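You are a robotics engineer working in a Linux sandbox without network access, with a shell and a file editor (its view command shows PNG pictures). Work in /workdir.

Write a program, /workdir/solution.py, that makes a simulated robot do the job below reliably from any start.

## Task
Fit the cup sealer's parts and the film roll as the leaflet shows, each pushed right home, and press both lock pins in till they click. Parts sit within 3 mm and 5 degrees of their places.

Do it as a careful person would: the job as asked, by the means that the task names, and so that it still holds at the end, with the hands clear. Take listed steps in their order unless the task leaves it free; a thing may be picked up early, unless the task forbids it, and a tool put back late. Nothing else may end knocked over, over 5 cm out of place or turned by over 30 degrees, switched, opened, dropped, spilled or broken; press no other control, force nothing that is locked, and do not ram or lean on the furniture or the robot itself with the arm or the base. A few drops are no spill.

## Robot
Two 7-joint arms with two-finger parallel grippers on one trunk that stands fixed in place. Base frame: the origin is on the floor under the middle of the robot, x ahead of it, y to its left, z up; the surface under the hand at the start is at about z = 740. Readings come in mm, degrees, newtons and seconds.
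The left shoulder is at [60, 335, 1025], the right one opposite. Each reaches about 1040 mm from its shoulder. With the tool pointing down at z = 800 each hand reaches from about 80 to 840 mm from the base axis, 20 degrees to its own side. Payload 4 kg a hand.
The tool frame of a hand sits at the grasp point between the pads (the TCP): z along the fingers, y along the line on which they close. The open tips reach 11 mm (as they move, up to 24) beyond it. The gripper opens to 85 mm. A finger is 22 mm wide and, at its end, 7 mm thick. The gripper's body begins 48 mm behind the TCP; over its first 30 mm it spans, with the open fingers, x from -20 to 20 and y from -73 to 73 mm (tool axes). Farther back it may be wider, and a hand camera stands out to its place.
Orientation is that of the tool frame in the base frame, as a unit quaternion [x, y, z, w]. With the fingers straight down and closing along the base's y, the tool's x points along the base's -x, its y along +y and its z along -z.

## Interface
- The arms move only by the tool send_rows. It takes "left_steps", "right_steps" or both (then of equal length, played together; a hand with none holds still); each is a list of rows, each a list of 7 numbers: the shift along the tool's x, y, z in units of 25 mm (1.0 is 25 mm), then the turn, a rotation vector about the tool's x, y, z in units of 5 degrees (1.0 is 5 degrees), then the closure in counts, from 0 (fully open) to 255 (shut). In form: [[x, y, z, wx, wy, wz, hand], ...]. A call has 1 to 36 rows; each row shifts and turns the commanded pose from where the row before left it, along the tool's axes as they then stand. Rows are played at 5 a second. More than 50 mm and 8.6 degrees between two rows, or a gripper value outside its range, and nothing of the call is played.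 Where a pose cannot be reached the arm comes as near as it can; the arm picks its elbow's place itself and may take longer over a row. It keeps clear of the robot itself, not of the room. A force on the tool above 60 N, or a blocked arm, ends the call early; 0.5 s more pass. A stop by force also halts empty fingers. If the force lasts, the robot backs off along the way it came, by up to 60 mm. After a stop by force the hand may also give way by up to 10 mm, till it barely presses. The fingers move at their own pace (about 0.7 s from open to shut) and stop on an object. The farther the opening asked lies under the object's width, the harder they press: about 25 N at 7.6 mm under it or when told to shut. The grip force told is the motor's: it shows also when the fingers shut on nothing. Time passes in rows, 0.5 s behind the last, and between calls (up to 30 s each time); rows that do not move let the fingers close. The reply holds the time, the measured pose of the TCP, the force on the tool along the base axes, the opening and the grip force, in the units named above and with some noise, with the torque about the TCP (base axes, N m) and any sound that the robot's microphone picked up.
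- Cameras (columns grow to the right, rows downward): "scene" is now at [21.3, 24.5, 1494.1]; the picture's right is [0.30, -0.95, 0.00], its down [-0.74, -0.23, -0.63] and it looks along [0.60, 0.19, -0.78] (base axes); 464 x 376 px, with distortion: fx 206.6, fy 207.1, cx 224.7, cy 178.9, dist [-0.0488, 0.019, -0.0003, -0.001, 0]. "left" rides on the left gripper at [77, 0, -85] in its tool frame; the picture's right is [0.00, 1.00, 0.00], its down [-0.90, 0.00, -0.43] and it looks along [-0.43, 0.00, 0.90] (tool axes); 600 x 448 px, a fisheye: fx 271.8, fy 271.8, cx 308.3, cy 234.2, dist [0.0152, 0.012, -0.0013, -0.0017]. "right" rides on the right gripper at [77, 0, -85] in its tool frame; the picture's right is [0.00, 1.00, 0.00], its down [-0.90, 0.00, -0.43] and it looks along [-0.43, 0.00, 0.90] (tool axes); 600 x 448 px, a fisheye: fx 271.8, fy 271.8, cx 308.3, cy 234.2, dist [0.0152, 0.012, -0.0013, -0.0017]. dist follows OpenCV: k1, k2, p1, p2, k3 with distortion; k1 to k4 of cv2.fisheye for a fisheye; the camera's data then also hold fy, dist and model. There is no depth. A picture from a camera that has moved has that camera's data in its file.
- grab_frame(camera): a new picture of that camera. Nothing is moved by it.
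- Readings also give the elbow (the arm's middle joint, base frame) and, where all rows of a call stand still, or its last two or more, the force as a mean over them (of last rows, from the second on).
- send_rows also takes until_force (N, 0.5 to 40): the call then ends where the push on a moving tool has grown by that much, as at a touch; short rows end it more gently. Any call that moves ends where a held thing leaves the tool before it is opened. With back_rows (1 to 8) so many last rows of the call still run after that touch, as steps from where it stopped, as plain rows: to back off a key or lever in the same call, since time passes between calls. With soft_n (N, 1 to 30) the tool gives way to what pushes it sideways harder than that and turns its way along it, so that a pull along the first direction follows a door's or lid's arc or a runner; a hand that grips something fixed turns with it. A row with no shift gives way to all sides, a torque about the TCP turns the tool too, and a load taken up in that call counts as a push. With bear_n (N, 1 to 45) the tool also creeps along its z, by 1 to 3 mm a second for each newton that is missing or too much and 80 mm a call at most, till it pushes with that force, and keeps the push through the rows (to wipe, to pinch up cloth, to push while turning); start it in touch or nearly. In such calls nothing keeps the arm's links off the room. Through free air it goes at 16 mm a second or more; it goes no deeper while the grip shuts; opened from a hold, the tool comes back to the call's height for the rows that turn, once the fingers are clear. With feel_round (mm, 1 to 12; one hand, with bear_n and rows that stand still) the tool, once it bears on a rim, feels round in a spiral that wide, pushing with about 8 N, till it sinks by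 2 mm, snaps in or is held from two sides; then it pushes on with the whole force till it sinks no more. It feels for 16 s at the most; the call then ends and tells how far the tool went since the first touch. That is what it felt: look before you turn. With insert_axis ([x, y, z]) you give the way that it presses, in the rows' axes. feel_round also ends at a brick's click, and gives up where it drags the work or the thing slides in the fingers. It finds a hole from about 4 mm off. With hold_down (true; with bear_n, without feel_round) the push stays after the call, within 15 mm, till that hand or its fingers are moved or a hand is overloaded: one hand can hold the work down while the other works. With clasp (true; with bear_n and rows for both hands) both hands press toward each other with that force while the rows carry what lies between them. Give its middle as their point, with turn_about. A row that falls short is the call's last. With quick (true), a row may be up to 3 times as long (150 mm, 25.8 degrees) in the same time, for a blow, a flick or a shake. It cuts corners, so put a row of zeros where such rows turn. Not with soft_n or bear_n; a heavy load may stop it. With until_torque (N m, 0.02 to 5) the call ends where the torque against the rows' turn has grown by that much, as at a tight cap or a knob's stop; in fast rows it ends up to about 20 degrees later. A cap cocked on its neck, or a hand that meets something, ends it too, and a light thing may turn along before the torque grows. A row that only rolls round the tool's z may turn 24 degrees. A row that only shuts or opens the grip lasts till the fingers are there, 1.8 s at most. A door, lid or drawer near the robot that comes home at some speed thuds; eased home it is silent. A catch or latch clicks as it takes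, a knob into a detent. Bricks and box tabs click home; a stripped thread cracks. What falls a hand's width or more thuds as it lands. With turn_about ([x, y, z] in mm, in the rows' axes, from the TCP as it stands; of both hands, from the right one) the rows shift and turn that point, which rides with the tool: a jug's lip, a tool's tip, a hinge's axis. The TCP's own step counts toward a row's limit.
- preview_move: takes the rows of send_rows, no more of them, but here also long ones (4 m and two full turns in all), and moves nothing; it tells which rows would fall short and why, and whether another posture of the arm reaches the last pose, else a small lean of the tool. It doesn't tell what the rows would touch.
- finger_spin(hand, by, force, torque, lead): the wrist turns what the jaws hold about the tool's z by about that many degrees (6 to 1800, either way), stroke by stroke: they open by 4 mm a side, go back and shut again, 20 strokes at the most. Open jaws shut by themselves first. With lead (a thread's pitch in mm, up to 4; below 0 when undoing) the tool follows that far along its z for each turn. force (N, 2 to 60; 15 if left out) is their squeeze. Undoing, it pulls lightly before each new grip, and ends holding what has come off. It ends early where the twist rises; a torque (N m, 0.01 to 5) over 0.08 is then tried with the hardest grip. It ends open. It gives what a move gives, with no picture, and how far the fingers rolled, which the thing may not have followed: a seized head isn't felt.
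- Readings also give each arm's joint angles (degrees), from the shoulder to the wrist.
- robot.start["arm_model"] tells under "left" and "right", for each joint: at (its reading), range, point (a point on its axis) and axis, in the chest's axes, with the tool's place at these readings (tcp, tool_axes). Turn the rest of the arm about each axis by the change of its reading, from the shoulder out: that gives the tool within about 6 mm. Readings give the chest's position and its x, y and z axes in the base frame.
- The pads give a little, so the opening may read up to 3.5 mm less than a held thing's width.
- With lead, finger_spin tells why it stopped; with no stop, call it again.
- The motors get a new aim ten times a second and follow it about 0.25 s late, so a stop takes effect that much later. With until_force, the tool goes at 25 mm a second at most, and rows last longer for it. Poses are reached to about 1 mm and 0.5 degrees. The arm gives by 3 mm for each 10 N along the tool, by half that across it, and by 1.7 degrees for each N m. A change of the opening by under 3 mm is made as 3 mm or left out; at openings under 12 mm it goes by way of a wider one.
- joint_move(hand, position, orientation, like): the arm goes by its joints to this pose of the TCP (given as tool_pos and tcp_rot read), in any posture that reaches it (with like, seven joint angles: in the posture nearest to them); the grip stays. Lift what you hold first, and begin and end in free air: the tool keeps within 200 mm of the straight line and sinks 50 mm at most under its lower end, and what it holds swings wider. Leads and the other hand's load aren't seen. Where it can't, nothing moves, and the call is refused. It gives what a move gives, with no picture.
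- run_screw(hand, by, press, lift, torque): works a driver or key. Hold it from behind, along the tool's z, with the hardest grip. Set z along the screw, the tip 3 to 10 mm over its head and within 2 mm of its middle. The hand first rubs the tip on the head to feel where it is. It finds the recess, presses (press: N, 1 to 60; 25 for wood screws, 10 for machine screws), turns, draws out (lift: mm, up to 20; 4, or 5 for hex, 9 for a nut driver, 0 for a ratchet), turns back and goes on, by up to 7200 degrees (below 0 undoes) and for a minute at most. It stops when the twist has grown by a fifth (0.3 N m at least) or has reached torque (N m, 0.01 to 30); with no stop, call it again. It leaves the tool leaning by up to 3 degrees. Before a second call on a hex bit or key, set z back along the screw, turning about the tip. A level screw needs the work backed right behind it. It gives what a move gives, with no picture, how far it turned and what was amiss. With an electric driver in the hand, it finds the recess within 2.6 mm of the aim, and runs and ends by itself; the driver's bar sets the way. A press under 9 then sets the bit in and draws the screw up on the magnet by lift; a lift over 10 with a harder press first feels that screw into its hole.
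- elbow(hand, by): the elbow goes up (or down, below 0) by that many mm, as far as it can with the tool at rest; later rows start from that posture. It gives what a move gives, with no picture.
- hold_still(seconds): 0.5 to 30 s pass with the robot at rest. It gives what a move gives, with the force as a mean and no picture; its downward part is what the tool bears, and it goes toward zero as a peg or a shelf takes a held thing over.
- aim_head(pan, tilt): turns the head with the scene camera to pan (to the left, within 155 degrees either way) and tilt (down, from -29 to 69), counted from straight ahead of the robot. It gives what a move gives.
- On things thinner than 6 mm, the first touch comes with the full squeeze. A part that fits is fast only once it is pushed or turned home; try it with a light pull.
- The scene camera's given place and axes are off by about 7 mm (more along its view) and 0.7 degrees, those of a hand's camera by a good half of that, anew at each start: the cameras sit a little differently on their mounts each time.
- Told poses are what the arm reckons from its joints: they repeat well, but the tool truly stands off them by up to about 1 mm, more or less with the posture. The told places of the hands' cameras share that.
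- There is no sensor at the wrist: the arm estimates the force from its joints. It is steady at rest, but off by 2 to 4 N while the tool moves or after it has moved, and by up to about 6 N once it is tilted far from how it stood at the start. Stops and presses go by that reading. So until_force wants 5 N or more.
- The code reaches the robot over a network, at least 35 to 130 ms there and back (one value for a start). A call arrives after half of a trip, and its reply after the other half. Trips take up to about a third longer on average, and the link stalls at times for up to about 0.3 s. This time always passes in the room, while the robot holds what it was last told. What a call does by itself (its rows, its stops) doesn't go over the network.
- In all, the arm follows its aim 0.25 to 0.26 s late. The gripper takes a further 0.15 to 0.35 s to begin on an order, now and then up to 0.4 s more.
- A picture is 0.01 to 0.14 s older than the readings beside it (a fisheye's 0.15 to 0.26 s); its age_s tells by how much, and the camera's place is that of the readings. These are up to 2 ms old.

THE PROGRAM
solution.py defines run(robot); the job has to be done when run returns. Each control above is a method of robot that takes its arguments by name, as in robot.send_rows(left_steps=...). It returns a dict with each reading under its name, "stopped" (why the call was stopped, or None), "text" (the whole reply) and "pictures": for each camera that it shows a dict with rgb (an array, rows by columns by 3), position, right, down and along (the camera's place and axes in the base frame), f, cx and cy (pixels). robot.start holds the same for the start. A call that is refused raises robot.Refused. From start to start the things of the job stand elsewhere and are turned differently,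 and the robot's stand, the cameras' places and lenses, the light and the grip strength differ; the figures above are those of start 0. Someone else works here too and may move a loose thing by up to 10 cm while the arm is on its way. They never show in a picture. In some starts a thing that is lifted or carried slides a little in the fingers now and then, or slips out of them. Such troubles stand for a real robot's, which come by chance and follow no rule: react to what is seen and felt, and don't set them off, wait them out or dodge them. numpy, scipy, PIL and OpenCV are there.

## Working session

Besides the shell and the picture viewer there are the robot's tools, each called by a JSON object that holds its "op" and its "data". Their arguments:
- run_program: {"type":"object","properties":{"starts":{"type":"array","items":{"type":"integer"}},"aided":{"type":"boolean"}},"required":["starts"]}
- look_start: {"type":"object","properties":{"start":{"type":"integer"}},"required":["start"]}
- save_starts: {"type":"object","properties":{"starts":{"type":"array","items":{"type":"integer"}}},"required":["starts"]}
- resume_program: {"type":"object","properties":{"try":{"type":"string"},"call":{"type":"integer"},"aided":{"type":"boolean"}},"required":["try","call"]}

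Start 0 reads:
clock: 0.0
left_tool_pos: [426.3, 171.9, 1145.7]
left_tcp_rot: [0.0, 1.0, 0.0, 0.0]
left_contact_force: [0.0, 0.0, 0.0]
left_torque: [0.0, 0.0, 0.0]
left_opening: 85.2
left_grasp_force: 0.0
left_joint angles: [1.2, 13.9, -30.0, 74.2, 6.9, 93.7, 150.1]
left_elbow: [158.0, 334.1, 1433.9]
right_tool_pos: [340.3, -161.6, 1199.0]
right_tcp_rot: [-0.001, 1.0, 0.0, 0.001]
right_contact_force: [0.0, 0.0, 0.0]
right_torque: [0.0, 0.0, 0.0]
right_opening: 85.2
right_grasp_force: 0.1
right_joint angles: [28.7, 2.6, -2.3, 75.8, 0.2, 101.6, 149.2]
right_elbow: [79.3, -326.1, 1444.9]
chest position: [0.1, -0.1, 1024.8]
chest axes: [[1.0, 0.0, 0.0], [0.0, 1.0, 0.0], [0.0, 0.0, 1.0]]
head pan, tilt: [17.6, 51.1]
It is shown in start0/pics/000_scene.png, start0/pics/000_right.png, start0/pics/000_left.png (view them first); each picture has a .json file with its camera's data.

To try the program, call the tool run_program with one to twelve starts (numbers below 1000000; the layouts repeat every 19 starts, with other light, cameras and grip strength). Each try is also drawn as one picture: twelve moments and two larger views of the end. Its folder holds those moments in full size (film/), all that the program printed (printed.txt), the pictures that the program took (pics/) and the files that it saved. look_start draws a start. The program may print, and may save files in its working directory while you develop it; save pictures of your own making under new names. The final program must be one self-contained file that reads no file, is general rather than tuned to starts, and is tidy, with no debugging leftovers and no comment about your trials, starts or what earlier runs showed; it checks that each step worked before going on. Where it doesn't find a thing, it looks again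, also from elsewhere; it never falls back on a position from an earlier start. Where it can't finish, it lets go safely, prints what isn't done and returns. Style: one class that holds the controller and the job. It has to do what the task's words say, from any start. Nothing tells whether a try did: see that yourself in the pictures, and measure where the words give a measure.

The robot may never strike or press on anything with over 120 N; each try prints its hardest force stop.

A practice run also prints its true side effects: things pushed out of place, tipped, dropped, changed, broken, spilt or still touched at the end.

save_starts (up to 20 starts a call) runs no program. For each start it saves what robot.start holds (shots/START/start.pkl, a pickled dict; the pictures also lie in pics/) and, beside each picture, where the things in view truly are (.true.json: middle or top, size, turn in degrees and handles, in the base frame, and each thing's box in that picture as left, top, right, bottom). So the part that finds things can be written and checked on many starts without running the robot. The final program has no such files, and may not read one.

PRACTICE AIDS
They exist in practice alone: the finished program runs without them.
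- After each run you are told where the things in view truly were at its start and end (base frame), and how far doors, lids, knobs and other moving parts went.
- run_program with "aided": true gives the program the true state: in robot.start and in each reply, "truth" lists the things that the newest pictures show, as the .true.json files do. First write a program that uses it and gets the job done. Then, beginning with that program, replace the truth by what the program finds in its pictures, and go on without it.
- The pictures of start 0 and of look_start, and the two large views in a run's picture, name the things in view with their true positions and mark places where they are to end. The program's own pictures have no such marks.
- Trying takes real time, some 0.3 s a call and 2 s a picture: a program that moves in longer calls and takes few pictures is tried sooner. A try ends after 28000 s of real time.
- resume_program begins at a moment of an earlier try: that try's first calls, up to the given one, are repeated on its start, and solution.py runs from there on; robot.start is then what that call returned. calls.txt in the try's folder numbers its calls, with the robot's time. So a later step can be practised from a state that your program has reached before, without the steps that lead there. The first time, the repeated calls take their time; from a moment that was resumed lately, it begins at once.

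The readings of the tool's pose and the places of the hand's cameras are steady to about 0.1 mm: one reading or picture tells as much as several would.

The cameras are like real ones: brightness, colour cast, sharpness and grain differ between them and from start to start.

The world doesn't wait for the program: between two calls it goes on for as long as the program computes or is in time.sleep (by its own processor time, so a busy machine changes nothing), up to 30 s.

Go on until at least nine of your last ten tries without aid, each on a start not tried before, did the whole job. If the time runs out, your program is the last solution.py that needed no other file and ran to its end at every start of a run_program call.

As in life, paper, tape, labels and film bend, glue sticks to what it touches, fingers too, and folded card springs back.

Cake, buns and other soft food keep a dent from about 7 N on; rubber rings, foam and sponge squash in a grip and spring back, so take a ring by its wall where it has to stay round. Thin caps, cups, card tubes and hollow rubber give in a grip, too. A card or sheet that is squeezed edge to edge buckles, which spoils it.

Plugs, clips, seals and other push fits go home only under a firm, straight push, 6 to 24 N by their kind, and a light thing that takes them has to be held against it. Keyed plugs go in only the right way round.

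```bash
cd /workdir; ls -laR . | head -50; cat start0/pics/*.json; nproc; free -g; python3 -c "import cv2, numpy, scipy, sys; print(cv2.__version__, numpy.__version__, scipy.__version__, sys.version)"
```

```text
.:
total 16
drwxr-xr-x  4 agent agent 4096 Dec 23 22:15 .
drwxr-xr-x 22 root  root  4096 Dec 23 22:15 ..
drwxr-xr-x  2 agent agent 4096 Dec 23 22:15 pics
drwxr-xr-x  3 agent agent 4096 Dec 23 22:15 start0

./pics:
total 8
drwxr-xr-x 2 agent agent 4096 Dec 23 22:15 .
drwxr-xr-x 4 agent agent 4096 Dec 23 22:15 ..

./start0:
total 12
drwxr-xr-x 3 agent agent 4096 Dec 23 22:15 .
drwxr-xr-x 4 agent agent 4096 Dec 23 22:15 ..
drwxr-xr-x 2 agent agent 4096 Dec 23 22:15 pics

./start0/pics:
total 1020
drwxr-xr-x 2 agent agent   4096 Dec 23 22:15 .
drwxr-xr-x 3 agent agent   4096 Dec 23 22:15 ..
-rw-r--r-- 1 agent agent    268 Jan  1  1970 000_left.json
-rw-r--r-- 1 agent agent 396222 Jan  1  1970 000_left.png
-rw-r--r-- 1 agent agent    268 Jan  1  1970 000_right.json
-rw-r--r-- 1 agent agent 333224 Jan  1  1970 000_right.png
-rw-r--r-- 1 agent agent    271 Jan  1  1970 000_scene.json
-rw-r--r-- 1 agent agent 286994 Jan  1  1970 000_scene.png
{"position": [348.7, 172.9, 1231.1], "right": [-0.0004, 1.0, 0.0001], "down": [0.9027, 0.0004, 0.4303], "along": [0.4303, 0.0003, -0.9027], "f": 271.8, "cx": 308.3, "cy": 234.2, "fy": 271.8, "dist": [0.0152, 0.012, -0.0013, -0.0017], "model": "fisheye", "age_s": 0.24}{"position": [263.2, -161.5, 1283.7], "right": [-0.0031, 1.0, 0.0003], "down": [0.902, 0.0026, 0.4316], "along": [0.4316, 0.0015, -0.902], "f": 271.8, "cx": 308.3, "cy": 234.2, "fy": 271.8, "dist": [0.0152, 0.012, -0.0013, -0.0017], "model": "fisheye", "age_s": 0.197}{"position": [21.3, 24.5, 1494.1], "right": [0.3021, -0.9533, 0.0], "down": [-0.7418, -0.235, -0.6281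], "along": [0.5988, 0.1897, -0.7781], "f": 206.6, "cx": 224.7, "cy": 178.9, "fy": 207.1, "dist": [-0.0488, 0.019, -0.0003, -0.001, 0], "model": "radial", "age_s": 0.042}2
               total        used        free      shared  buff/cache   available
Mem:               3           0           3           0           0           3
Swap:              0           0           0
4.12.0 2.3.5 1.16.1 3.13.15 (main, Aug  5 2026, 12:25:43) [GCC 15.3.0]
```

View /workdir/start0/pics/000_scene.png

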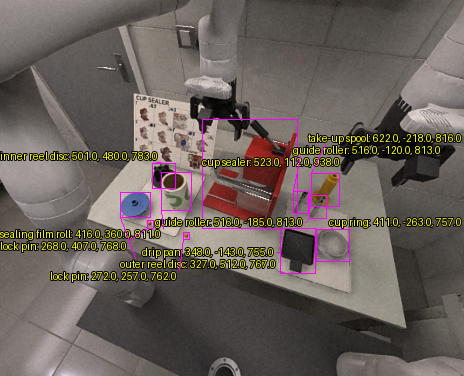

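View /workdir/start0/pics/000_right.png

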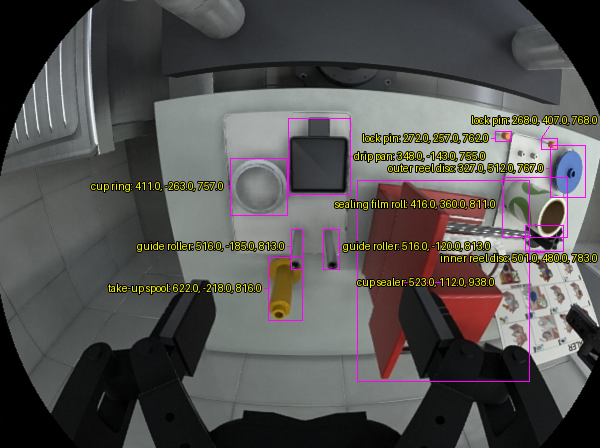

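View /workdir/start0/pics/000_left.png

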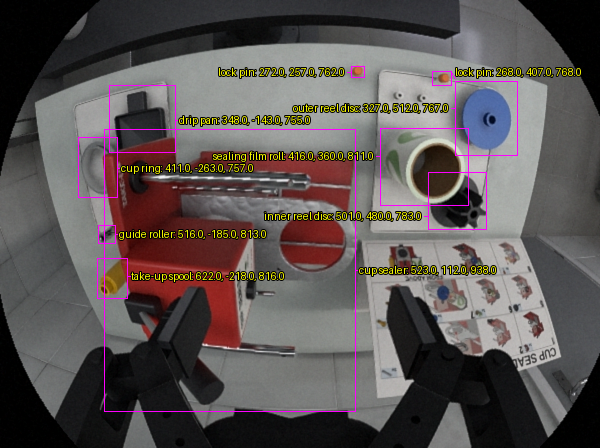

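{"op": "save_starts", "data": {"starts": [0,1,2,3,4,5,6,7,8,9,10,11,12,13,14,15,16,17,18]}}

```text
shots/0: start.pkl, pics/000_scene.true.json, pics/000_right.true.json, pics/000_left.true.json
shots/1: start.pkl, pics/000_scene.true.json, pics/000_right.true.json, pics/000_left.true.json
shots/2: start.pkl, pics/000_scene.true.json, pics/000_right.true.json, pics/000_left.true.json
shots/3: start.pkl, pics/000_scene.true.json, pics/000_right.true.json, pics/000_left.true.json
shots/4: start.pkl, pics/000_scene.true.json, pics/000_right.true.json, pics/000_left.true.json
shots/5: start.pkl, pics/000_scene.true.json, pics/000_right.true.json, pics/000_left.true.json
shots/6: start.pkl, pics/000_scene.true.json, pics/000_right.true.json, pics/000_left.true.json
shots/7: start.pkl, pics/000_scene.true.json, pics/000_right.true.json, pics/000_left.true.json
shots/8: start.pkl, pics/000_scene.true.json, pics/000_right.true.json, pics/000_left.true.json
shots/9: start.pkl, pics/000_scene.true.json, pics/000_right.true.json, pics/000_left.true.json
shots/10: start.pkl, pics/000_scene.true.json, pics/000_right.true.json, pics/000_left.true.json
shots/11: start.pkl, pics/000_scene.true.json, pics/000_right.true.json, pics/000_left.true.json
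shots/12: start.pkl, pics/000_scene.true.json, pics/000_right.true.json, pics/000_left.true.json
shots/13: start.pkl, pics/000_scene.true.json, pics/000_right.true.json, pics/000_left.true.json
shots/14: start.pkl, pics/000_scene.true.json, pics/000_right.true.json, pics/000_left.true.json
shots/15: start.pkl, pics/000_scene.true.json, pics/000_right.true.json, pics/000_left.true.json
shots/16: start.pkl, pics/000_scene.true.json, pics/000_right.true.json, pics/000_left.true.json
shots/17: start.pkl, pics/000_scene.true.json, pics/000_right.true.json, pics/000_left.true.json
shots/18: start.pkl, pics/000_scene.true.json, pics/000_right.true.json, pics/000_left.true.json
```

{"op": "look_start", "data": {"start": 1}}

```text
clock: 0.0
left_tool_pos: [362.8, 97.7, 1182.2]
left_tcp_rot: [-0.001, 1.0, 0.0, 0.0]
left_contact_force: [0.0, 0.0, 0.0]
left_torque: [0.0, 0.0, 0.0]
left_opening: 85.2
left_grasp_force: 0.0
left_joint angles: [33.3, 10.0, -5.2, 70.4, 0.9, 99.6, 141.7]
left_elbow: [123.9, 294.9, 1439.1]
right_tool_pos: [393.4, -238.4, 1141.7]
right_tcp_rot: [0.0, 1.0, 0.0, 0.0]
right_contact_force: [0.0, 0.0, 0.0]
right_torque: [0.0, 0.0, 0.0]
right_opening: 85.2
right_grasp_force: 0.0
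right_joint angles: [-42.7, 14.8, -75.1, 83.0, 14.4, 93.0, 148.8]
right_elbow: [127.9, -406.0, 1433.0]
chest position: [0.2, -0.2, 1024.7]
chest axes: [[1.0, 0.0, 0.0], [0.0, 1.0, 0.0], [0.0, 0.0, 1.0]]
head pan, tilt: [5.9, 49.4]
pictures: runs/002_start1/pics/000_scene.png, runs/002_start1/pics/000_right.png, runs/002_start1/pics/000_left.png
```

```bash
cd /workdir; ls -R shots/0; cat shots/0/pics/000_scene.true.json; echo; python3 -c "
import pickle
d=pickle.load(open('shots/0/start.pkl','rb'))
for k,v in d.items():
    if k=='pictures':
        for c,p in v.items(): print(c,{a:(b if a!='rgb' else b.shape) for a,b in p.items()})
    else: print(k,v)
"
```

```text
shots/0:
pics
start.pkl

shots/0/pics:
000_left.json
000_left.png
000_left.true.json
000_right.json
000_right.png
000_right.true.json
000_scene.json
000_scene.png
000_scene.true.json
{"time_s": 0.0, "things": [{"name": "cup sealer", "centre": [523.0, 112.0, 938.0], "size": [300.0, 280.0, 397.0], "yaw": 176.0, "tilt": 0, "foot_top_z": [740.0, 1137.0], "box": [202, 119, 297, 228]}, {"name": "drip pan", "centre": [348.0, -143.0, 755.0], "size": [112.0, 148.0, 18.0], "yaw": -90.0, "tilt": 0, "foot_top_z": [746.0, 764.0], "box": [280, 228, 315, 273]}, {"name": "cup ring", "centre": [411.0, -263.0, 757.0], "size": [116.0, 116.0, 22.0], "yaw": -90.0, "tilt": 0, "foot_top_z": [746.0, 768.0], "box": [316, 229, 349, 261]}, {"name": "guide roller", "centre": [516.0, -120.0, 813.0], "size": [18.0, 17.0, 135.0], "yaw": -90.0, "tilt": 0, "foot_top_z": [746.0, 881.0], "box": [293, 191, 308, 213]}, {"name": "guide roller", "centre": [516.0, -185.0, 813.0], "size": [18.0, 17.0, 135.0], "yaw": -90.0, "tilt": 0, "foot_top_z": [746.0, 881.0], "box": [309, 195, 326, 218]}, {"name": "inner reel disc", "centre": [501.0, 480.0, 783.0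], "size": [116.0, 116.0, 75.0], "yaw": -90.0, "tilt": 0, "foot_top_z": [746.0, 821.0], "box": [152, 163, 175, 188]}, {"name": "sealing film roll", "centre": [416.0, 360.0, 811.0], "size": [96.0, 96.0, 130.0], "yaw": -90.0, "tilt": 0, "foot_top_z": [746.0, 876.0], "box": [161, 172, 191, 210]}, {"name": "outer reel disc", "centre": [327.0, 512.0, 767.0], "size": [116.0, 116.0, 43.0], "yaw": -165.0, "tilt": 0, "foot_top_z": [746.0, 789.0], "box": [120, 192, 150, 217]}, {"name": "take-up spool", "centre": [622.0, -218.0, 816.0], "size": [80.0, 80.0, 153.0], "yaw": -135.0, "tilt": 0, "foot_top_z": [740.0, 893.0], "box": [311, 173, 339, 206]}, {"name": "lock pin", "centre": [268.0, 407.0, 768.0], "size": [16.0, 16.0, 45.0], "yaw": -75.0, "tilt": 0, "foot_top_z": [746.0, 791.0], "box": [147, 220, 153, 228]}, {"name": "lock pin", "centre": [272.0, 257.0, 762.0], "size": [16.0, 16.0, 45.0], "yaw": -148.0, "tilt": 0, "foot_top_z": [740.0, 785.0], "box": [183, 232, 189, 239]}]}
stopped None
text clock: 0.0
left_tool_pos: [426.3, 171.9, 1145.7]
left_tcp_rot: [0.0, 1.0, 0.0, 0.0]
left_contact_force: [0.0, 0.0, 0.0]
left_torque: [0.0, 0.0, 0.0]
left_opening: 85.2
left_grasp_force: 0.0
left_joint angles: [1.2, 13.9, -30.0, 74.2, 6.9, 93.7, 150.1]
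left_elbow: [158.0, 334.1, 1433.9]
right_tool_pos: [340.3, -161.6, 1199.0]
right_tcp_rot: [-0.001, 1.0, 0.0, 0.001]
right_contact_force: [0.0, 0.0, 0.0]
right_torque: [0.0, 0.0, 0.0]
right_opening: 85.2
right_grasp_force: 0.1
right_joint angles: [28.7, 2.6, -2.3, 75.8, 0.2, 101.6, 149.2]
right_elbow: [79.3, -326.1, 1444.9]
chest position: [0.1, -0.1, 1024.8]
chest axes: [[1.0, 0.0, 0.0], [0.0, 1.0, 0.0], [0.0, 0.0, 1.0]]
head pan, tilt: [17.6, 51.1]
clock 0.0
left_tool_pos [426.3, 171.9, 1145.7]
left_tcp_rot [0.0, 1.0, 0.0, 0.0]
left_contact_force [0.0, 0.0, 0.0]
left_torque [0.0, 0.0, 0.0]
left_opening 85.2
left_grasp_force 0.0
left_joint angles [1.2, 13.9, -30.0, 74.2, 6.9, 93.7, 150.1]
left_elbow [158.0, 334.1, 1433.9]
right_tool_pos [340.3, -161.6, 1199.0]
right_tcp_rot [-0.001, 1.0, 0.0, 0.001]
right_contact_force [0.0, 0.0, 0.0]
right_torque [0.0, 0.0, 0.0]
right_opening 85.2
right_grasp_force 0.1
right_joint angles [28.7, 2.6, -2.3, 75.8, 0.2, 101.6, 149.2]
right_elbow [79.3, -326.1, 1444.9]
chest position [0.1, -0.1, 1024.8]
chest axes [[1.0, 0.0, 0.0], [0.0, 1.0, 0.0], [0.0, 0.0, 1.0]]
head pan, tilt [17.6, 51.1]
scene {'position': array([  21.3,   24.5, 1494.1]), 'right': array([ 0.3021, -0.9533,  0.    ]), 'down': array([-0.7418, -0.235 , -0.6281]), 'along': array([ 0.5988,  0.1897, -0.7781]), 'f': 206.6, 'cx': 224.7, 'cy': 178.9, 'fy': 207.1, 'dist': array([-0.0488,  0.019 , -0.0003, -0.001 ,  0.    ]), 'model': 'radial', 'age_s': 0.042, 'rgb': (376, 464, 3)}
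right {'position': array([ 263.2, -161.5, 1283.7]), 'right': array([-3.1e-03,  1.0e+00,  3.0e-04]), 'down': array([0.902 , 0.0026, 0.4316]), 'along': array([ 0.4316,  0.0015, -0.902 ]), 'f': 271.8, 'cx': 308.3, 'cy': 234.2, 'fy': 271.8, 'dist': array([ 0.0152,  0.012 , -0.0013, -0.0017]), 'model': 'fisheye', 'age_s': 0.197, 'rgb': (448, 600, 3)}
left {'position': array([ 348.7,  172.9, 1231.1]), 'right': array([-4.e-04,  1.e+00,  1.e-04]), 'down': array([9.027e-01, 4.000e-04, 4.303e-01]), 'along': array([ 4.303e-01,  3.000e-04, -9.027e-01]), 'f': 271.8, 'cx': 308.3, 'cy': 234.2, 'fy': 271.8, 'dist': array([ 0.0152,  0.012 , -0.0013, -0.0017]), 'model': 'fisheye', 'age_s': 0.24, 'rgb': (448, 600, 3)}
arm_model {'left': {'at': [1.17, 13.87, -29.95, 74.18, 6.88, 93.72, 150.09], 'range': [[-175.0, 175.0], [-126.0, 126.0], [-175.0, 175.0], [2.0, 145.0], [-175.0, 175.0], [-117.0, 117.0], [-175.0, 175.0]], 'point': [[60.0, 330.0, -128.4], [60.1, 335.4, 0.0], [110.7, 340.7, 204.2], [157.9, 334.2, 409.3], [334.9, 225.0, 423.5], [426.4, 172.0, 430.4], [426.3, 171.9, 262.9]], 'axis': [[0.0, 0.0, -1.0], [0.0204, 0.9998, 0.0], [0.2397, -0.0049, 0.9708], [0.5023, 0.8564, -0.1197], [0.8647, -0.4981, 0.0648], [0.4991, 0.8665, -0.0002], [-0.0003, -0.0001, -1.0]], 'slides': [False, False, False, False, False, False, False], 'tcp': [426.3, 171.9, 120.9], 'tool_axes': [[-1.0, 0.0005, 0.0003], [0.0005, 1.0, -0.0001], [-0.0003, -0.0001, -1.0]]}, 'right': {'at': [28.71, 2.6, -2.29, 75.78, 0.15, 101.56, 149.16], 'range': [[-175.0, 175.0], [-126.0, 126.0], [-175.0, 175.0], [2.0, 145.0], [-175.0, 175.0], [-117.0, 117.0], [-175.0, 175.0]], 'point': [[60.0, -330.0, -128.4], [62.6, -334.7, 0.0], [74.0, -335.7, 210.2], [79.1, -325.7, 420.3], [250.9, -215.1, 462.3], [339.8, -161.6, 483.7], [339.9, -161.4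, 316.2]], 'axis': [[0.0, 0.0, 1.0], [-0.4804, 0.8771, 0.0], [-0.0398, -0.0218, -0.999], [-0.515, 0.8572, 0.0018], [-0.8398, -0.5041, -0.2014], [-0.5145, 0.8575, -0.0008], [-0.0013, 0.0001, 1.0]], 'slides': [False, False, False, False, False, False, False], 'tcp': [340.1, -161.5, 174.2], 'tool_axes': [[-1.0, -0.0022, -0.0013], [-0.0022, 1.0, -0.0001], [0.0013, -0.0001, -1.0]]}}
```

View /workdir/runs/002_start1/pics/000_scene.png

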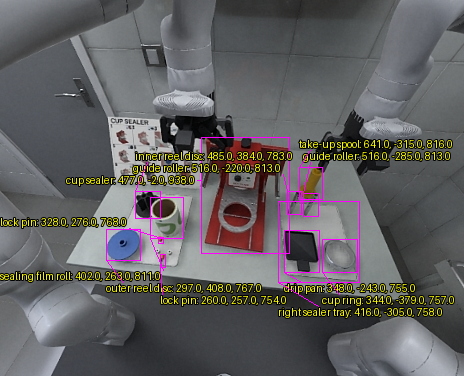

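```bash
cd /workdir; python3 -c "
import json,pickle
for s in range(19):
    print('---',s)
    seen={}
    for c in ['scene','left','right']:
        for t in json.load(open(f'shots/{s}/pics/000_{c}.true.json'))['things']:
            seen[(t['name'],tuple(t['centre']))]=t
    for k,t in sorted(seen.items()): print(t['name'],t['centre'],t['size'],t['yaw'],t['tilt'],t['foot_top_z'],{a:b for a,b in t.items() if a not in ('name','centre','size','yaw','tilt','foot_top_z','box')} or '')
"
python3 -c "
import cv2,numpy as np
ims=[cv2.imread(f'/workdir/shots/{s}/pics/000_scene.png') for s in range(19)]
print([i.shape for i in ims])
ims=[cv2.resize(i,(464,376)) for i in ims]
ims.append(ims[0]*0)
for k in range(2):
  cv2.imwrite(f'/tmp/m{k}.png',np.vstack([np.hstack(ims[k*8+r*4:k*8+r*4+4]) for r in range(2+k)]))
"
```

```text
--- 0
cup ring [411.0, -263.0, 757.0] [116.0, 116.0, 22.0] -90.0 0 [746.0, 768.0] 
cup sealer [523.0, 112.0, 938.0] [300.0, 280.0, 397.0] 176.0 0 [740.0, 1137.0] 
drip pan [348.0, -143.0, 755.0] [112.0, 148.0, 18.0] -90.0 0 [746.0, 764.0] 
guide roller [516.0, -185.0, 813.0] [18.0, 17.0, 135.0] -90.0 0 [746.0, 881.0] 
guide roller [516.0, -120.0, 813.0] [18.0, 17.0, 135.0] -90.0 0 [746.0, 881.0] 
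inner reel disc [501.0, 480.0, 783.0] [116.0, 116.0, 75.0] -90.0 0 [746.0, 821.0] 
lock pin [268.0, 407.0, 768.0] [16.0, 16.0, 45.0] -75.0 0 [746.0, 791.0] 
lock pin [272.0, 257.0, 762.0] [16.0, 16.0, 45.0] -148.0 0 [740.0, 785.0] 
outer reel disc [327.0, 512.0, 767.0] [116.0, 116.0, 43.0] -165.0 0 [746.0, 789.0] 
sealing film roll [416.0, 360.0, 811.0] [96.0, 96.0, 130.0] -90.0 0 [746.0, 876.0] 
take-up spool [622.0, -218.0, 816.0] [80.0, 80.0, 153.0] -135.0 0 [740.0, 893.0] 
--- 1
cup ring [344.0, -379.0, 757.0] [116.0, 116.0, 22.0] -79.0 0 [746.0, 768.0] 
cup sealer [477.0, -2.0, 938.0] [300.0, 280.0, 397.0] -94.0 0 [740.0, 1137.0] 
drip pan [348.0, -243.0, 755.0] [112.0, 148.0, 18.0] -90.0 0 [746.0, 764.0] 
guide roller [516.0, -285.0, 813.0] [18.0, 17.0, 135.0] -90.0 0 [746.0, 881.0] 
guide roller [516.0, -220.0, 813.0] [18.0, 17.0, 135.0] -90.0 0 [746.0, 881.0] 
inner reel disc [485.0, 384.0, 783.0] [116.0, 116.0, 75.0] -89.0 0 [746.0, 821.0] 
lock pin [260.0, 257.0, 754.0] [16.0, 16.0, 45.0] 97.0 90 [743.0, 765.0] 
lock pin [328.0, 276.0, 768.0] [16.0, 16.0, 45.0] 172.0 0 [746.0, 791.0] 
outer reel disc [297.0, 408.0, 767.0] [116.0, 116.0, 43.0] 118.0 0 [746.0, 789.0] 
right sealer tray [416.0, -305.0, 758.0] [250.0, 310.0, 36.0] -90.0 0 [740.0, 776.0] 
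sealing film roll [402.0, 263.0, 811.0] [96.0, 96.0, 130.0] -89.0 0 [746.0, 876.0] 
take-up spool [641.0, -315.0, 816.0] [80.0, 80.0, 153.0] 75.0 0 [740.0, 893.0] 
--- 2
cup ring [511.0, -263.0, 757.0] [116.0, 116.0, 22.0] -90.0 0 [746.0, 768.0] 
cup sealer [582.0, 89.0, 938.0] [300.0, 280.0, 397.0] -90.0 0 [740.0, 1137.0] 
drip pan [448.0, -143.0, 755.0] [112.0, 148.0, 18.0] -90.0 0 [746.0, 764.0] 
guide roller [616.0, -185.0, 813.0] [18.0, 17.0, 135.0] -90.0 0 [746.0, 881.0] 
guide roller [616.0, -120.0, 813.0] [18.0, 17.0, 135.0] -90.0 0 [746.0, 881.0] 
inner reel disc [601.0, 480.0, 783.0] [116.0, 116.0, 75.0] -90.0 0 [746.0, 821.0] 
left sealer tray [516.0, 425.0, 751.0] [250.0, 310.0, 22.0] -90.0 0 [740.0, 762.0] 
lock pin [349.0, 391.0, 762.0] [16.0, 16.0, 45.0] 16.0 0 [740.0, 785.0] 
lock pin [397.0, 372.0, 768.0] [16.0, 16.0, 45.0] 14.0 0 [746.0, 791.0] 
outer reel disc [431.0, 480.0, 767.0] [116.0, 116.0, 43.0] -90.0 0 [746.0, 789.0] 
sealing film roll [516.0, 360.0, 811.0] [96.0, 96.0, 130.0] -90.0 0 [746.0, 876.0] 
take-up spool [621.0, -275.0, 822.0] [80.0, 80.0, 153.0] -90.0 0 [746.0, 899.0] 
--- 3
cup ring [461.0, -313.0, 757.0] [116.0, 116.0, 22.0] -90.0 0 [746.0, 768.0] 
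cup sealer [533.0, 66.0, 938.0] [300.0, 280.0, 397.0] -89.0 0 [740.0, 1137.0] 
drip pan [398.0, -193.0, 755.0] [112.0, 148.0, 18.0] -90.0 0 [746.0, 764.0] 
guide roller [566.0, -235.0, 813.0] [18.0, 17.0, 135.0] -90.0 0 [746.0, 881.0] 
guide roller [566.0, -170.0, 813.0] [18.0, 17.0, 135.0] -90.0 0 [746.0, 881.0] 
inner reel disc [551.0, 430.0, 783.0] [116.0, 116.0, 75.0] -90.0 0 [746.0, 821.0] 
lock pin [277.0, 327.0, 762.0] [16.0, 16.0, 45.0] 137.0 0 [740.0, 785.0] 
lock pin [358.0, 155.0, 762.0] [16.0, 16.0, 45.0] -111.0 0 [740.0, 785.0] 
outer reel disc [403.0, 459.0, 767.0] [116.0, 116.0, 43.0] 169.0 0 [746.0, 789.0] 
sealing film roll [466.0, 310.0, 811.0] [96.0, 96.0, 130.0] -90.0 0 [746.0, 876.0] 
take-up spool [571.0, -325.0, 822.0] [80.0, 80.0, 153.0] -90.0 0 [746.0, 899.0] 
--- 4
cup ring [461.0, -313.0, 757.0] [116.0, 116.0, 22.0] -90.0 0 [746.0, 768.0] 
cup sealer [536.0, 62.0, 938.0] [300.0, 280.0, 397.0] -90.0 0 [740.0, 1137.0] 
drip pan [398.0, -193.0, 755.0] [112.0, 148.0, 18.0] -90.0 0 [746.0, 764.0] 
guide roller [566.0, -235.0, 813.0] [18.0, 17.0, 135.0] -90.0 0 [746.0, 881.0] 
guide roller [566.0, -170.0, 813.0] [18.0, 17.0, 135.0] -90.0 0 [746.0, 881.0] 
inner reel disc [551.0, 430.0, 783.0] [116.0, 116.0, 75.0] -90.0 0 [746.0, 821.0] 
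lock pin [297.0, 331.0, 762.0] [16.0, 16.0, 45.0] 142.0 0 [740.0, 785.0] 
lock pin [325.0, 184.0, 762.0] [16.0, 16.0, 45.0] 174.0 0 [740.0, 785.0] 
outer reel disc [399.0, 450.0, 767.0] [116.0, 116.0, 43.0] -99.0 0 [746.0, 789.0] 
sealing film roll [466.0, 310.0, 811.0] [96.0, 96.0, 130.0] -90.0 0 [746.0, 876.0] 
take-up spool [722.0, -350.0, 816.0] [80.0, 80.0, 153.0] 28.0 0 [740.0, 893.0] 
--- 5
cup ring [411.0, -313.0, 757.0] [116.0, 116.0, 22.0] -90.0 0 [746.0, 768.0] 
cup sealer [478.0, 54.0, 938.0] [300.0, 280.0, 397.0] -88.0 0 [740.0, 1137.0] 
drip pan [348.0, -193.0, 755.0] [112.0, 148.0, 18.0] -90.0 0 [746.0, 764.0] 
guide roller [516.0, -235.0, 813.0] [18.0, 17.0, 135.0] -90.0 0 [746.0, 881.0] 
guide roller [516.0, -170.0, 813.0] [18.0, 17.0, 135.0] -90.0 0 [746.0, 881.0] 
inner reel disc [501.0, 430.0, 783.0] [116.0, 116.0, 75.0] -90.0 0 [746.0, 821.0] 
lock pin [254.0, 220.0, 762.0] [16.0, 16.0, 45.0] 154.0 0 [740.0, 785.0] 
lock pin [351.0, 236.0, 762.0] [16.0, 16.0, 45.0] 118.0 0 [740.0, 785.0] 
outer reel disc [331.0, 430.0, 767.0] [116.0, 116.0, 43.0] -90.0 0 [746.0, 789.0] 
sealing film roll [416.0, 310.0, 811.0] [96.0, 96.0, 130.0] -90.0 0 [746.0, 876.0] 
take-up spool [618.0, -253.0, 816.0] [80.0, 80.0, 153.0] -26.0 0 [740.0, 893.0] 
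--- 6
cup ring [561.0, -263.0, 757.0] [116.0, 116.0, 22.0] -90.0 0 [746.0, 768.0] 
cup sealer [682.0, 108.0, 938.0] [300.0, 280.0, 397.0] -89.0 0 [740.0, 1137.0] 
drip pan [498.0, -143.0, 755.0] [112.0, 148.0, 18.0] -90.0 0 [746.0, 764.0] 
guide roller [666.0, -185.0, 813.0] [18.0, 17.0, 135.0] -90.0 0 [746.0, 881.0] 
guide roller [666.0, -120.0, 813.0] [18.0, 17.0, 135.0] -90.0 0 [746.0, 881.0] 
inner reel disc [642.0, 484.0, 783.0] [116.0, 116.0, 75.0] -88.0 0 [746.0, 821.0] 
lock pin [416.0, 313.0, 768.0] [16.0, 16.0, 45.0] -55.0 0 [746.0, 791.0] 
lock pin [485.0, 352.0, 768.0] [16.0, 16.0, 45.0] 18.0 0 [746.0, 791.0] 
outer reel disc [440.0, 515.0, 767.0] [116.0, 116.0, 43.0] -117.0 0 [746.0, 789.0] 
right sealer tray [566.0, -205.0, 758.0] [250.0, 310.0, 36.0] -90.0 0 [740.0, 776.0] 
sealing film roll [561.0, 361.0, 811.0] [96.0, 96.0, 130.0] -88.0 0 [746.0, 876.0] 
take-up spool [614.0, -390.0, 816.0] [80.0, 80.0, 153.0] -172.0 0 [740.0, 893.0] 
--- 7
cup ring [411.0, -313.0, 757.0] [116.0, 116.0, 22.0] -90.0 0 [746.0, 768.0] 
cup sealer [481.0, 49.0, 938.0] [300.0, 280.0, 397.0] -93.0 0 [740.0, 1137.0] 
drip pan [348.0, -193.0, 755.0] [112.0, 148.0, 18.0] -90.0 0 [746.0, 764.0] 
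guide roller [516.0, -235.0, 813.0] [18.0, 17.0, 135.0] -90.0 0 [746.0, 881.0] 
guide roller [516.0, -170.0, 813.0] [18.0, 17.0, 135.0] -90.0 0 [746.0, 881.0] 
inner reel disc [501.0, 430.0, 783.0] [116.0, 116.0, 75.0] -90.0 0 [746.0, 821.0] 
left sealer tray [416.0, 375.0, 751.0] [250.0, 310.0, 22.0] -90.0 0 [740.0, 762.0] 
lock pin [246.0, 186.0, 762.0] [16.0, 16.0, 45.0] -18.0 0 [740.0, 785.0] 
lock pin [249.0, 258.0, 762.0] [16.0, 16.0, 45.0] -152.0 0 [740.0, 785.0] 
outer reel disc [309.0, 448.0, 767.0] [116.0, 116.0, 43.0] 173.0 0 [746.0, 789.0] 
right sealer tray [416.0, -255.0, 758.0] [250.0, 310.0, 36.0] -90.0 0 [740.0, 776.0] 
sealing film roll [416.0, 310.0, 811.0] [96.0, 96.0, 130.0] -90.0 0 [746.0, 876.0] 
take-up spool [542.0, -427.0, 816.0] [80.0, 80.0, 153.0] 166.0 0 [740.0, 893.0] 
--- 8
cup ring [400.0, -379.0, 757.0] [116.0, 116.0, 22.0] 87.0 0 [746.0, 768.0] 
cup sealer [474.0, -4.0, 938.0] [300.0, 280.0, 397.0] -91.0 0 [740.0, 1137.0] 
drip pan [354.0, -245.0, 755.0] [112.0, 148.0, 18.0] 93.0 0 [746.0, 764.0] 
guide roller [516.0, -285.0, 813.0] [18.0, 17.0, 135.0] -90.0 0 [746.0, 881.0] 
guide roller [516.0, -220.0, 813.0] [18.0, 17.0, 135.0] -90.0 0 [746.0, 881.0] 
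inner reel disc [501.0, 380.0, 783.0] [116.0, 116.0, 75.0] -90.0 0 [746.0, 821.0] 
lock pin [273.0, 305.0, 768.0] [16.0, 16.0, 45.0] -30.0 0 [746.0, 791.0] 
lock pin [280.0, 35.0, 762.0] [16.0, 16.0, 45.0] -175.0 0 [740.0, 785.0] 
outer reel disc [319.0, 416.0, 767.0] [116.0, 116.0, 43.0] 83.0 0 [746.0, 789.0] 
right sealer tray [416.0, -305.0, 758.0] [250.0, 310.0, 36.0] -90.0 0 [740.0, 776.0] 
sealing film roll [416.0, 260.0, 811.0] [96.0, 96.0, 130.0] -90.0 0 [746.0, 876.0] 
take-up spool [521.0, -375.0, 822.0] [80.0, 80.0, 153.0] -90.0 0 [746.0, 899.0] 
--- 9
cup ring [411.0, -263.0, 757.0] [116.0, 116.0, 22.0] -90.0 0 [746.0, 768.0] 
cup sealer [547.0, 100.0, 938.0] [300.0, 280.0, 397.0] -10.0 0 [740.0, 1137.0] 
drip pan [348.0, -143.0, 755.0] [112.0, 148.0, 18.0] -90.0 0 [746.0, 764.0] 
guide roller [516.0, -185.0, 813.0] [18.0, 17.0, 135.0] -90.0 0 [746.0, 881.0] 
guide roller [516.0, -120.0, 813.0] [18.0, 17.0, 135.0] -90.0 0 [746.0, 881.0] 
inner reel disc [496.0, 480.0, 783.0] [116.0, 116.0, 75.0] -94.0 0 [746.0, 821.0] 
lock pin [278.0, 406.0, 768.0] [16.0, 16.0, 45.0] 31.0 0 [746.0, 791.0] 
lock pin [307.0, 142.0, 762.0] [16.0, 16.0, 45.0] -172.0 0 [740.0, 785.0] 
outer reel disc [327.0, 492.0, 767.0] [116.0, 116.0, 43.0] -94.0 0 [746.0, 789.0] 
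right sealer tray [416.0, -205.0, 758.0] [250.0, 310.0, 36.0] -90.0 0 [740.0, 776.0] 
sealing film roll [403.0, 366.0, 811.0] [96.0, 96.0, 130.0] -94.0 0 [746.0, 876.0] 
take-up spool [521.0, -275.0, 822.0] [80.0, 80.0, 153.0] -90.0 0 [746.0, 899.0] 
--- 10
cup ring [411.0, -313.0, 757.0] [116.0, 116.0, 22.0] -90.0 0 [746.0, 768.0] 
cup sealer [490.0, 50.0, 938.0] [300.0, 280.0, 397.0] -91.0 0 [740.0, 1137.0] 
drip pan [348.0, -193.0, 755.0] [112.0, 148.0, 18.0] -90.0 0 [746.0, 764.0] 
guide roller [516.0, -235.0, 813.0] [18.0, 17.0, 135.0] -90.0 0 [746.0, 881.0] 
guide roller [516.0, -170.0, 813.0] [18.0, 17.0, 135.0] -90.0 0 [746.0, 881.0] 
inner reel disc [493.0, 435.0, 783.0] [116.0, 116.0, 75.0] -92.0 0 [746.0, 821.0] 
left sealer tray [406.0, 383.0, 751.0] [250.0, 310.0, 22.0] -92.0 0 [740.0, 762.0] 
lock pin [261.0, 350.0, 768.0] [16.0, 16.0, 45.0] 116.0 0 [746.0, 791.0] 
lock pin [330.0, 283.0, 768.0] [16.0, 16.0, 45.0] 98.0 0 [746.0, 791.0] 
outer reel disc [323.0, 442.0, 767.0] [116.0, 116.0, 43.0] -92.0 0 [746.0, 789.0] 
right sealer tray [416.0, -255.0, 758.0] [250.0, 310.0, 36.0] -90.0 0 [740.0, 776.0] 
sealing film roll [403.0, 319.0, 811.0] [96.0, 96.0, 130.0] -92.0 0 [746.0, 876.0] 
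take-up spool [521.0, -325.0, 822.0] [80.0, 80.0, 153.0] -90.0 0 [746.0, 899.0] 
--- 11
cup ring [461.0, -263.0, 757.0] [116.0, 116.0, 22.0] -90.0 0 [746.0, 768.0] 
cup sealer [475.0, 101.0, 938.0] [300.0, 280.0, 397.0] 1.0 0 [740.0, 1137.0] 
drip pan [398.0, -143.0, 755.0] [112.0, 148.0, 18.0] -90.0 0 [746.0, 764.0] 
guide roller [566.0, -185.0, 813.0] [18.0, 17.0, 135.0] -90.0 0 [746.0, 881.0] 
guide roller [566.0, -120.0, 813.0] [18.0, 17.0, 135.0] -90.0 0 [746.0, 881.0] 
inner reel disc [551.0, 480.0, 783.0] [116.0, 116.0, 75.0] -90.0 0 [746.0, 821.0] 
lock pin [294.0, 282.0, 762.0] [16.0, 16.0, 45.0] -97.0 0 [740.0, 785.0] 
lock pin [395.0, 358.0, 768.0] [16.0, 16.0, 45.0] -87.0 0 [746.0, 791.0] 
outer reel disc [351.0, 519.0, 767.0] [116.0, 116.0, 43.0] -60.0 0 [746.0, 789.0] 
sealing film roll [466.0, 360.0, 811.0] [96.0, 96.0, 130.0] -90.0 0 [746.0, 876.0] 
take-up spool [768.0, -271.0, 816.0] [80.0, 80.0, 153.0] 104.0 0 [740.0, 893.0] 
--- 12
cup ring [394.0, -325.0, 758.0] [116.0, 116.0, 22.0] -7.0 2 [745.0, 772.0] 
cup sealer [468.0, 69.0, 938.0] [300.0, 280.0, 397.0] -90.0 0 [740.0, 1137.0] 
drip pan [358.0, -187.0, 755.0] [112.0, 148.0, 18.0] -90.0 0 [746.0, 764.0] 
guide roller [526.0, -229.0, 813.0] [18.0, 17.0, 135.0] -90.0 0 [746.0, 881.0] 
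guide roller [526.0, -164.0, 813.0] [18.0, 17.0, 135.0] -90.0 0 [746.0, 881.0] 
inner reel disc [485.0, 429.0, 783.0] [116.0, 116.0, 75.0] -92.0 0 [746.0, 821.0] 
lock pin [293.0, 129.0, 762.0] [16.0, 16.0, 45.0] 112.0 0 [740.0, 785.0] 
lock pin [319.0, 349.0, 768.0] [16.0, 16.0, 45.0] 113.0 0 [746.0, 791.0] 
outer reel disc [335.0, 444.0, 767.0] [116.0, 116.0, 43.0] -91.0 0 [746.0, 789.0] 
sealing film roll [396.0, 312.0, 811.0] [96.0, 96.0, 130.0] -92.0 0 [746.0, 876.0] 
take-up spool [531.0, -319.0, 822.0] [80.0, 80.0, 153.0] -90.0 0 [746.0, 899.0] 
--- 13
cup ring [411.0, -313.0, 757.0] [116.0, 116.0, 22.0] -90.0 0 [746.0, 768.0] 
cup sealer [501.0, 54.0, 938.0] [300.0, 280.0, 397.0] -93.0 0 [740.0, 1137.0] 
drip pan [348.0, -193.0, 755.0] [112.0, 148.0, 18.0] -90.0 0 [746.0, 764.0] 
guide roller [516.0, -235.0, 813.0] [18.0, 17.0, 135.0] -90.0 0 [746.0, 881.0] 
guide roller [516.0, -170.0, 813.0] [18.0, 17.0, 135.0] -90.0 0 [746.0, 881.0] 
inner reel disc [501.0, 430.0, 783.0] [116.0, 116.0, 75.0] -90.0 0 [746.0, 821.0] 
lock pin [300.0, 348.0, 768.0] [16.0, 16.0, 45.0] 12.0 0 [746.0, 791.0] 
lock pin [310.0, 67.0, 762.0] [16.0, 16.0, 45.0] -30.0 0 [740.0, 785.0] 
outer reel disc [350.0, 449.0, 767.0] [116.0, 116.0, 43.0] 92.0 0 [746.0, 789.0] 
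right sealer tray [416.0, -255.0, 758.0] [250.0, 310.0, 36.0] -90.0 0 [740.0, 776.0] 
sealing film roll [416.0, 310.0, 811.0] [96.0, 96.0, 130.0] -90.0 0 [746.0, 876.0] 
take-up spool [521.0, -325.0, 822.0] [80.0, 80.0, 153.0] -90.0 0 [746.0, 899.0] 
--- 14
cup ring [350.0, -276.0, 757.0] [116.0, 116.0, 22.0] 87.0 0 [746.0, 768.0] 
cup sealer [484.0, 99.0, 938.0] [300.0, 280.0, 397.0] -88.0 0 [740.0, 1137.0] 
drip pan [348.0, -143.0, 755.0] [112.0, 148.0, 18.0] -90.0 0 [746.0, 764.0] 
guide roller [516.0, -185.0, 813.0] [18.0, 17.0, 135.0] -90.0 0 [746.0, 881.0] 
guide roller [516.0, -120.0, 813.0] [18.0, 17.0, 135.0] -90.0 0 [746.0, 881.0] 
inner reel disc [501.0, 480.0, 783.0] [116.0, 116.0, 75.0] -90.0 0 [746.0, 821.0] 
left sealer tray [416.0, 425.0, 751.0] [250.0, 310.0, 22.0] -90.0 0 [740.0, 762.0] 
lock pin [245.0, 400.0, 762.0] [16.0, 16.0, 45.0] -30.0 0 [740.0, 785.0] 
lock pin [281.0, 229.0, 762.0] [16.0, 16.0, 45.0] -81.0 0 [740.0, 785.0] 
outer reel disc [341.0, 514.0, 767.0] [116.0, 116.0, 43.0] 48.0 0 [746.0, 789.0] 
sealing film roll [416.0, 360.0, 811.0] [96.0, 96.0, 130.0] -90.0 0 [746.0, 876.0] 
take-up spool [643.0, -237.0, 816.0] [80.0, 80.0, 153.0] -52.0 0 [740.0, 893.0] 
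--- 15
cup ring [461.0, -363.0, 757.0] [116.0, 116.0, 22.0] -90.0 0 [746.0, 768.0] 
cup sealer [520.0, 7.0, 938.0] [300.0, 280.0, 397.0] -86.0 0 [740.0, 1137.0] 
drip pan [398.0, -243.0, 755.0] [112.0, 148.0, 18.0] -90.0 0 [746.0, 764.0] 
guide roller [566.0, -285.0, 813.0] [18.0, 17.0, 135.0] -90.0 0 [746.0, 881.0] 
guide roller [566.0, -220.0, 813.0] [18.0, 17.0, 135.0] -90.0 0 [746.0, 881.0] 
inner reel disc [551.0, 380.0, 783.0] [116.0, 116.0, 75.0] -90.0 0 [746.0, 821.0] 
left sealer tray [466.0, 325.0, 751.0] [250.0, 310.0, 22.0] -90.0 0 [740.0, 762.0] 
lock pin [285.0, 308.0, 762.0] [16.0, 16.0, 45.0] -145.0 0 [740.0, 785.0] 
lock pin [326.0, 232.0, 768.0] [16.0, 16.0, 45.0] 119.0 0 [746.0, 791.0] 
outer reel disc [381.0, 380.0, 767.0] [116.0, 116.0, 43.0] -90.0 0 [746.0, 789.0] 
sealing film roll [466.0, 260.0, 811.0] [96.0, 96.0, 130.0] -90.0 0 [746.0, 876.0] 
take-up spool [716.0, -374.0, 816.0] [80.0, 80.0, 153.0] 5.0 0 [740.0, 893.0] 
--- 16
cup ring [511.0, -313.0, 757.0] [116.0, 116.0, 22.0] -90.0 0 [746.0, 768.0] 
cup sealer [562.0, 61.0, 938.0] [300.0, 280.0, 397.0] -92.0 0 [740.0, 1137.0] 
drip pan [448.0, -193.0, 755.0] [112.0, 148.0, 18.0] -90.0 0 [746.0, 764.0] 
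guide roller [616.0, -235.0, 813.0] [18.0, 17.0, 135.0] -90.0 0 [746.0, 881.0] 
guide roller [616.0, -170.0, 813.0] [18.0, 17.0, 135.0] -90.0 0 [746.0, 881.0] 
inner reel disc [601.0, 430.0, 783.0] [116.0, 116.0, 75.0] -90.0 0 [746.0, 821.0] 
lock pin [345.0, 240.0, 762.0] [16.0, 16.0, 45.0] -59.0 0 [740.0, 785.0] 
lock pin [366.0, 69.0, 762.0] [16.0, 16.0, 45.0] -157.0 0 [740.0, 785.0] 
outer reel disc [401.0, 466.0, 767.0] [116.0, 116.0, 43.0] 51.0 0 [746.0, 789.0] 
right sealer tray [516.0, -255.0, 758.0] [250.0, 310.0, 36.0] -90.0 0 [740.0, 776.0] 
sealing film roll [516.0, 310.0, 811.0] [96.0, 96.0, 130.0] -90.0 0 [746.0, 876.0] 
take-up spool [800.0, -150.0, 816.0] [80.0, 80.0, 153.0] -123.0 0 [740.0, 893.0] 
--- 17
cup ring [461.0, -363.0, 757.0] [116.0, 116.0, 22.0] -90.0 0 [746.0, 768.0] 
cup sealer [663.0, 0.0, 938.0] [300.0, 280.0, 397.0] -172.0 0 [740.0, 1137.0] 
drip pan [398.0, -243.0, 755.0] [112.0, 148.0, 18.0] -90.0 0 [746.0, 764.0] 
guide roller [566.0, -285.0, 813.0] [18.0, 17.0, 135.0] -90.0 0 [746.0, 881.0] 
guide roller [566.0, -220.0, 813.0] [18.0, 17.0, 135.0] -90.0 0 [746.0, 881.0] 
inner reel disc [533.0, 386.0, 783.0] [116.0, 116.0, 75.0] -92.0 0 [746.0, 821.0] 
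lock pin [332.0, 154.0, 762.0] [16.0, 16.0, 45.0] -43.0 0 [740.0, 785.0] 
lock pin [360.0, 232.0, 768.0] [16.0, 16.0, 45.0] 150.0 0 [746.0, 791.0] 
outer reel disc [363.0, 392.0, 767.0] [116.0, 116.0, 43.0] -92.0 0 [746.0, 789.0] 
sealing film roll [444.0, 269.0, 811.0] [96.0, 96.0, 130.0] -92.0 0 [746.0, 876.0] 
take-up spool [571.0, -375.0, 822.0] [80.0, 80.0, 153.0] -90.0 0 [746.0, 899.0] 
--- 18
cup ring [417.0, -323.0, 757.0] [116.0, 116.0, 22.0] 93.0 0 [746.0, 768.0] 
cup sealer [563.0, 51.0, 938.0] [300.0, 280.0, 397.0] -89.0 0 [740.0, 1137.0] 
drip pan [448.0, -193.0, 755.0] [112.0, 148.0, 18.0] -90.0 0 [746.0, 764.0] 
guide roller [616.0, -235.0, 813.0] [18.0, 17.0, 135.0] -90.0 0 [746.0, 881.0] 
guide roller [616.0, -170.0, 813.0] [18.0, 17.0, 135.0] -90.0 0 [746.0, 881.0] 
inner reel disc [595.0, 433.0, 783.0] [116.0, 116.0, 75.0] -90.0 0 [746.0, 821.0] 
lock pin [384.0, 90.0, 762.0] [16.0, 16.0, 45.0] 60.0 0 [740.0, 785.0] 
lock pin [430.0, 311.0, 768.0] [16.0, 16.0, 45.0] 166.0 0 [746.0, 791.0] 
outer reel disc [425.0, 433.0, 767.0] [116.0, 116.0, 43.0] -90.0 0 [746.0, 789.0] 
sealing film roll [509.0, 313.0, 811.0] [96.0, 96.0, 130.0] -90.0 0 [746.0, 876.0] 
take-up spool [789.0, -349.0, 816.0] [80.0, 80.0, 153.0] -160.0 0 [740.0, 893.0] 
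[(376, 464, 3), (376, 464, 3), (376, 464, 3), (376, 464, 3), (376, 464, 3), (376, 464, 3), (376, 464, 3), (376, 464, 3), (376, 464, 3), (376, 464, 3), (376, 464, 3), (376, 464, 3), (376, 464, 3), (376, 464, 3), (376, 464, 3), (376, 464, 3), (376, 464, 3), (376, 464, 3), (376, 464, 3)]
```

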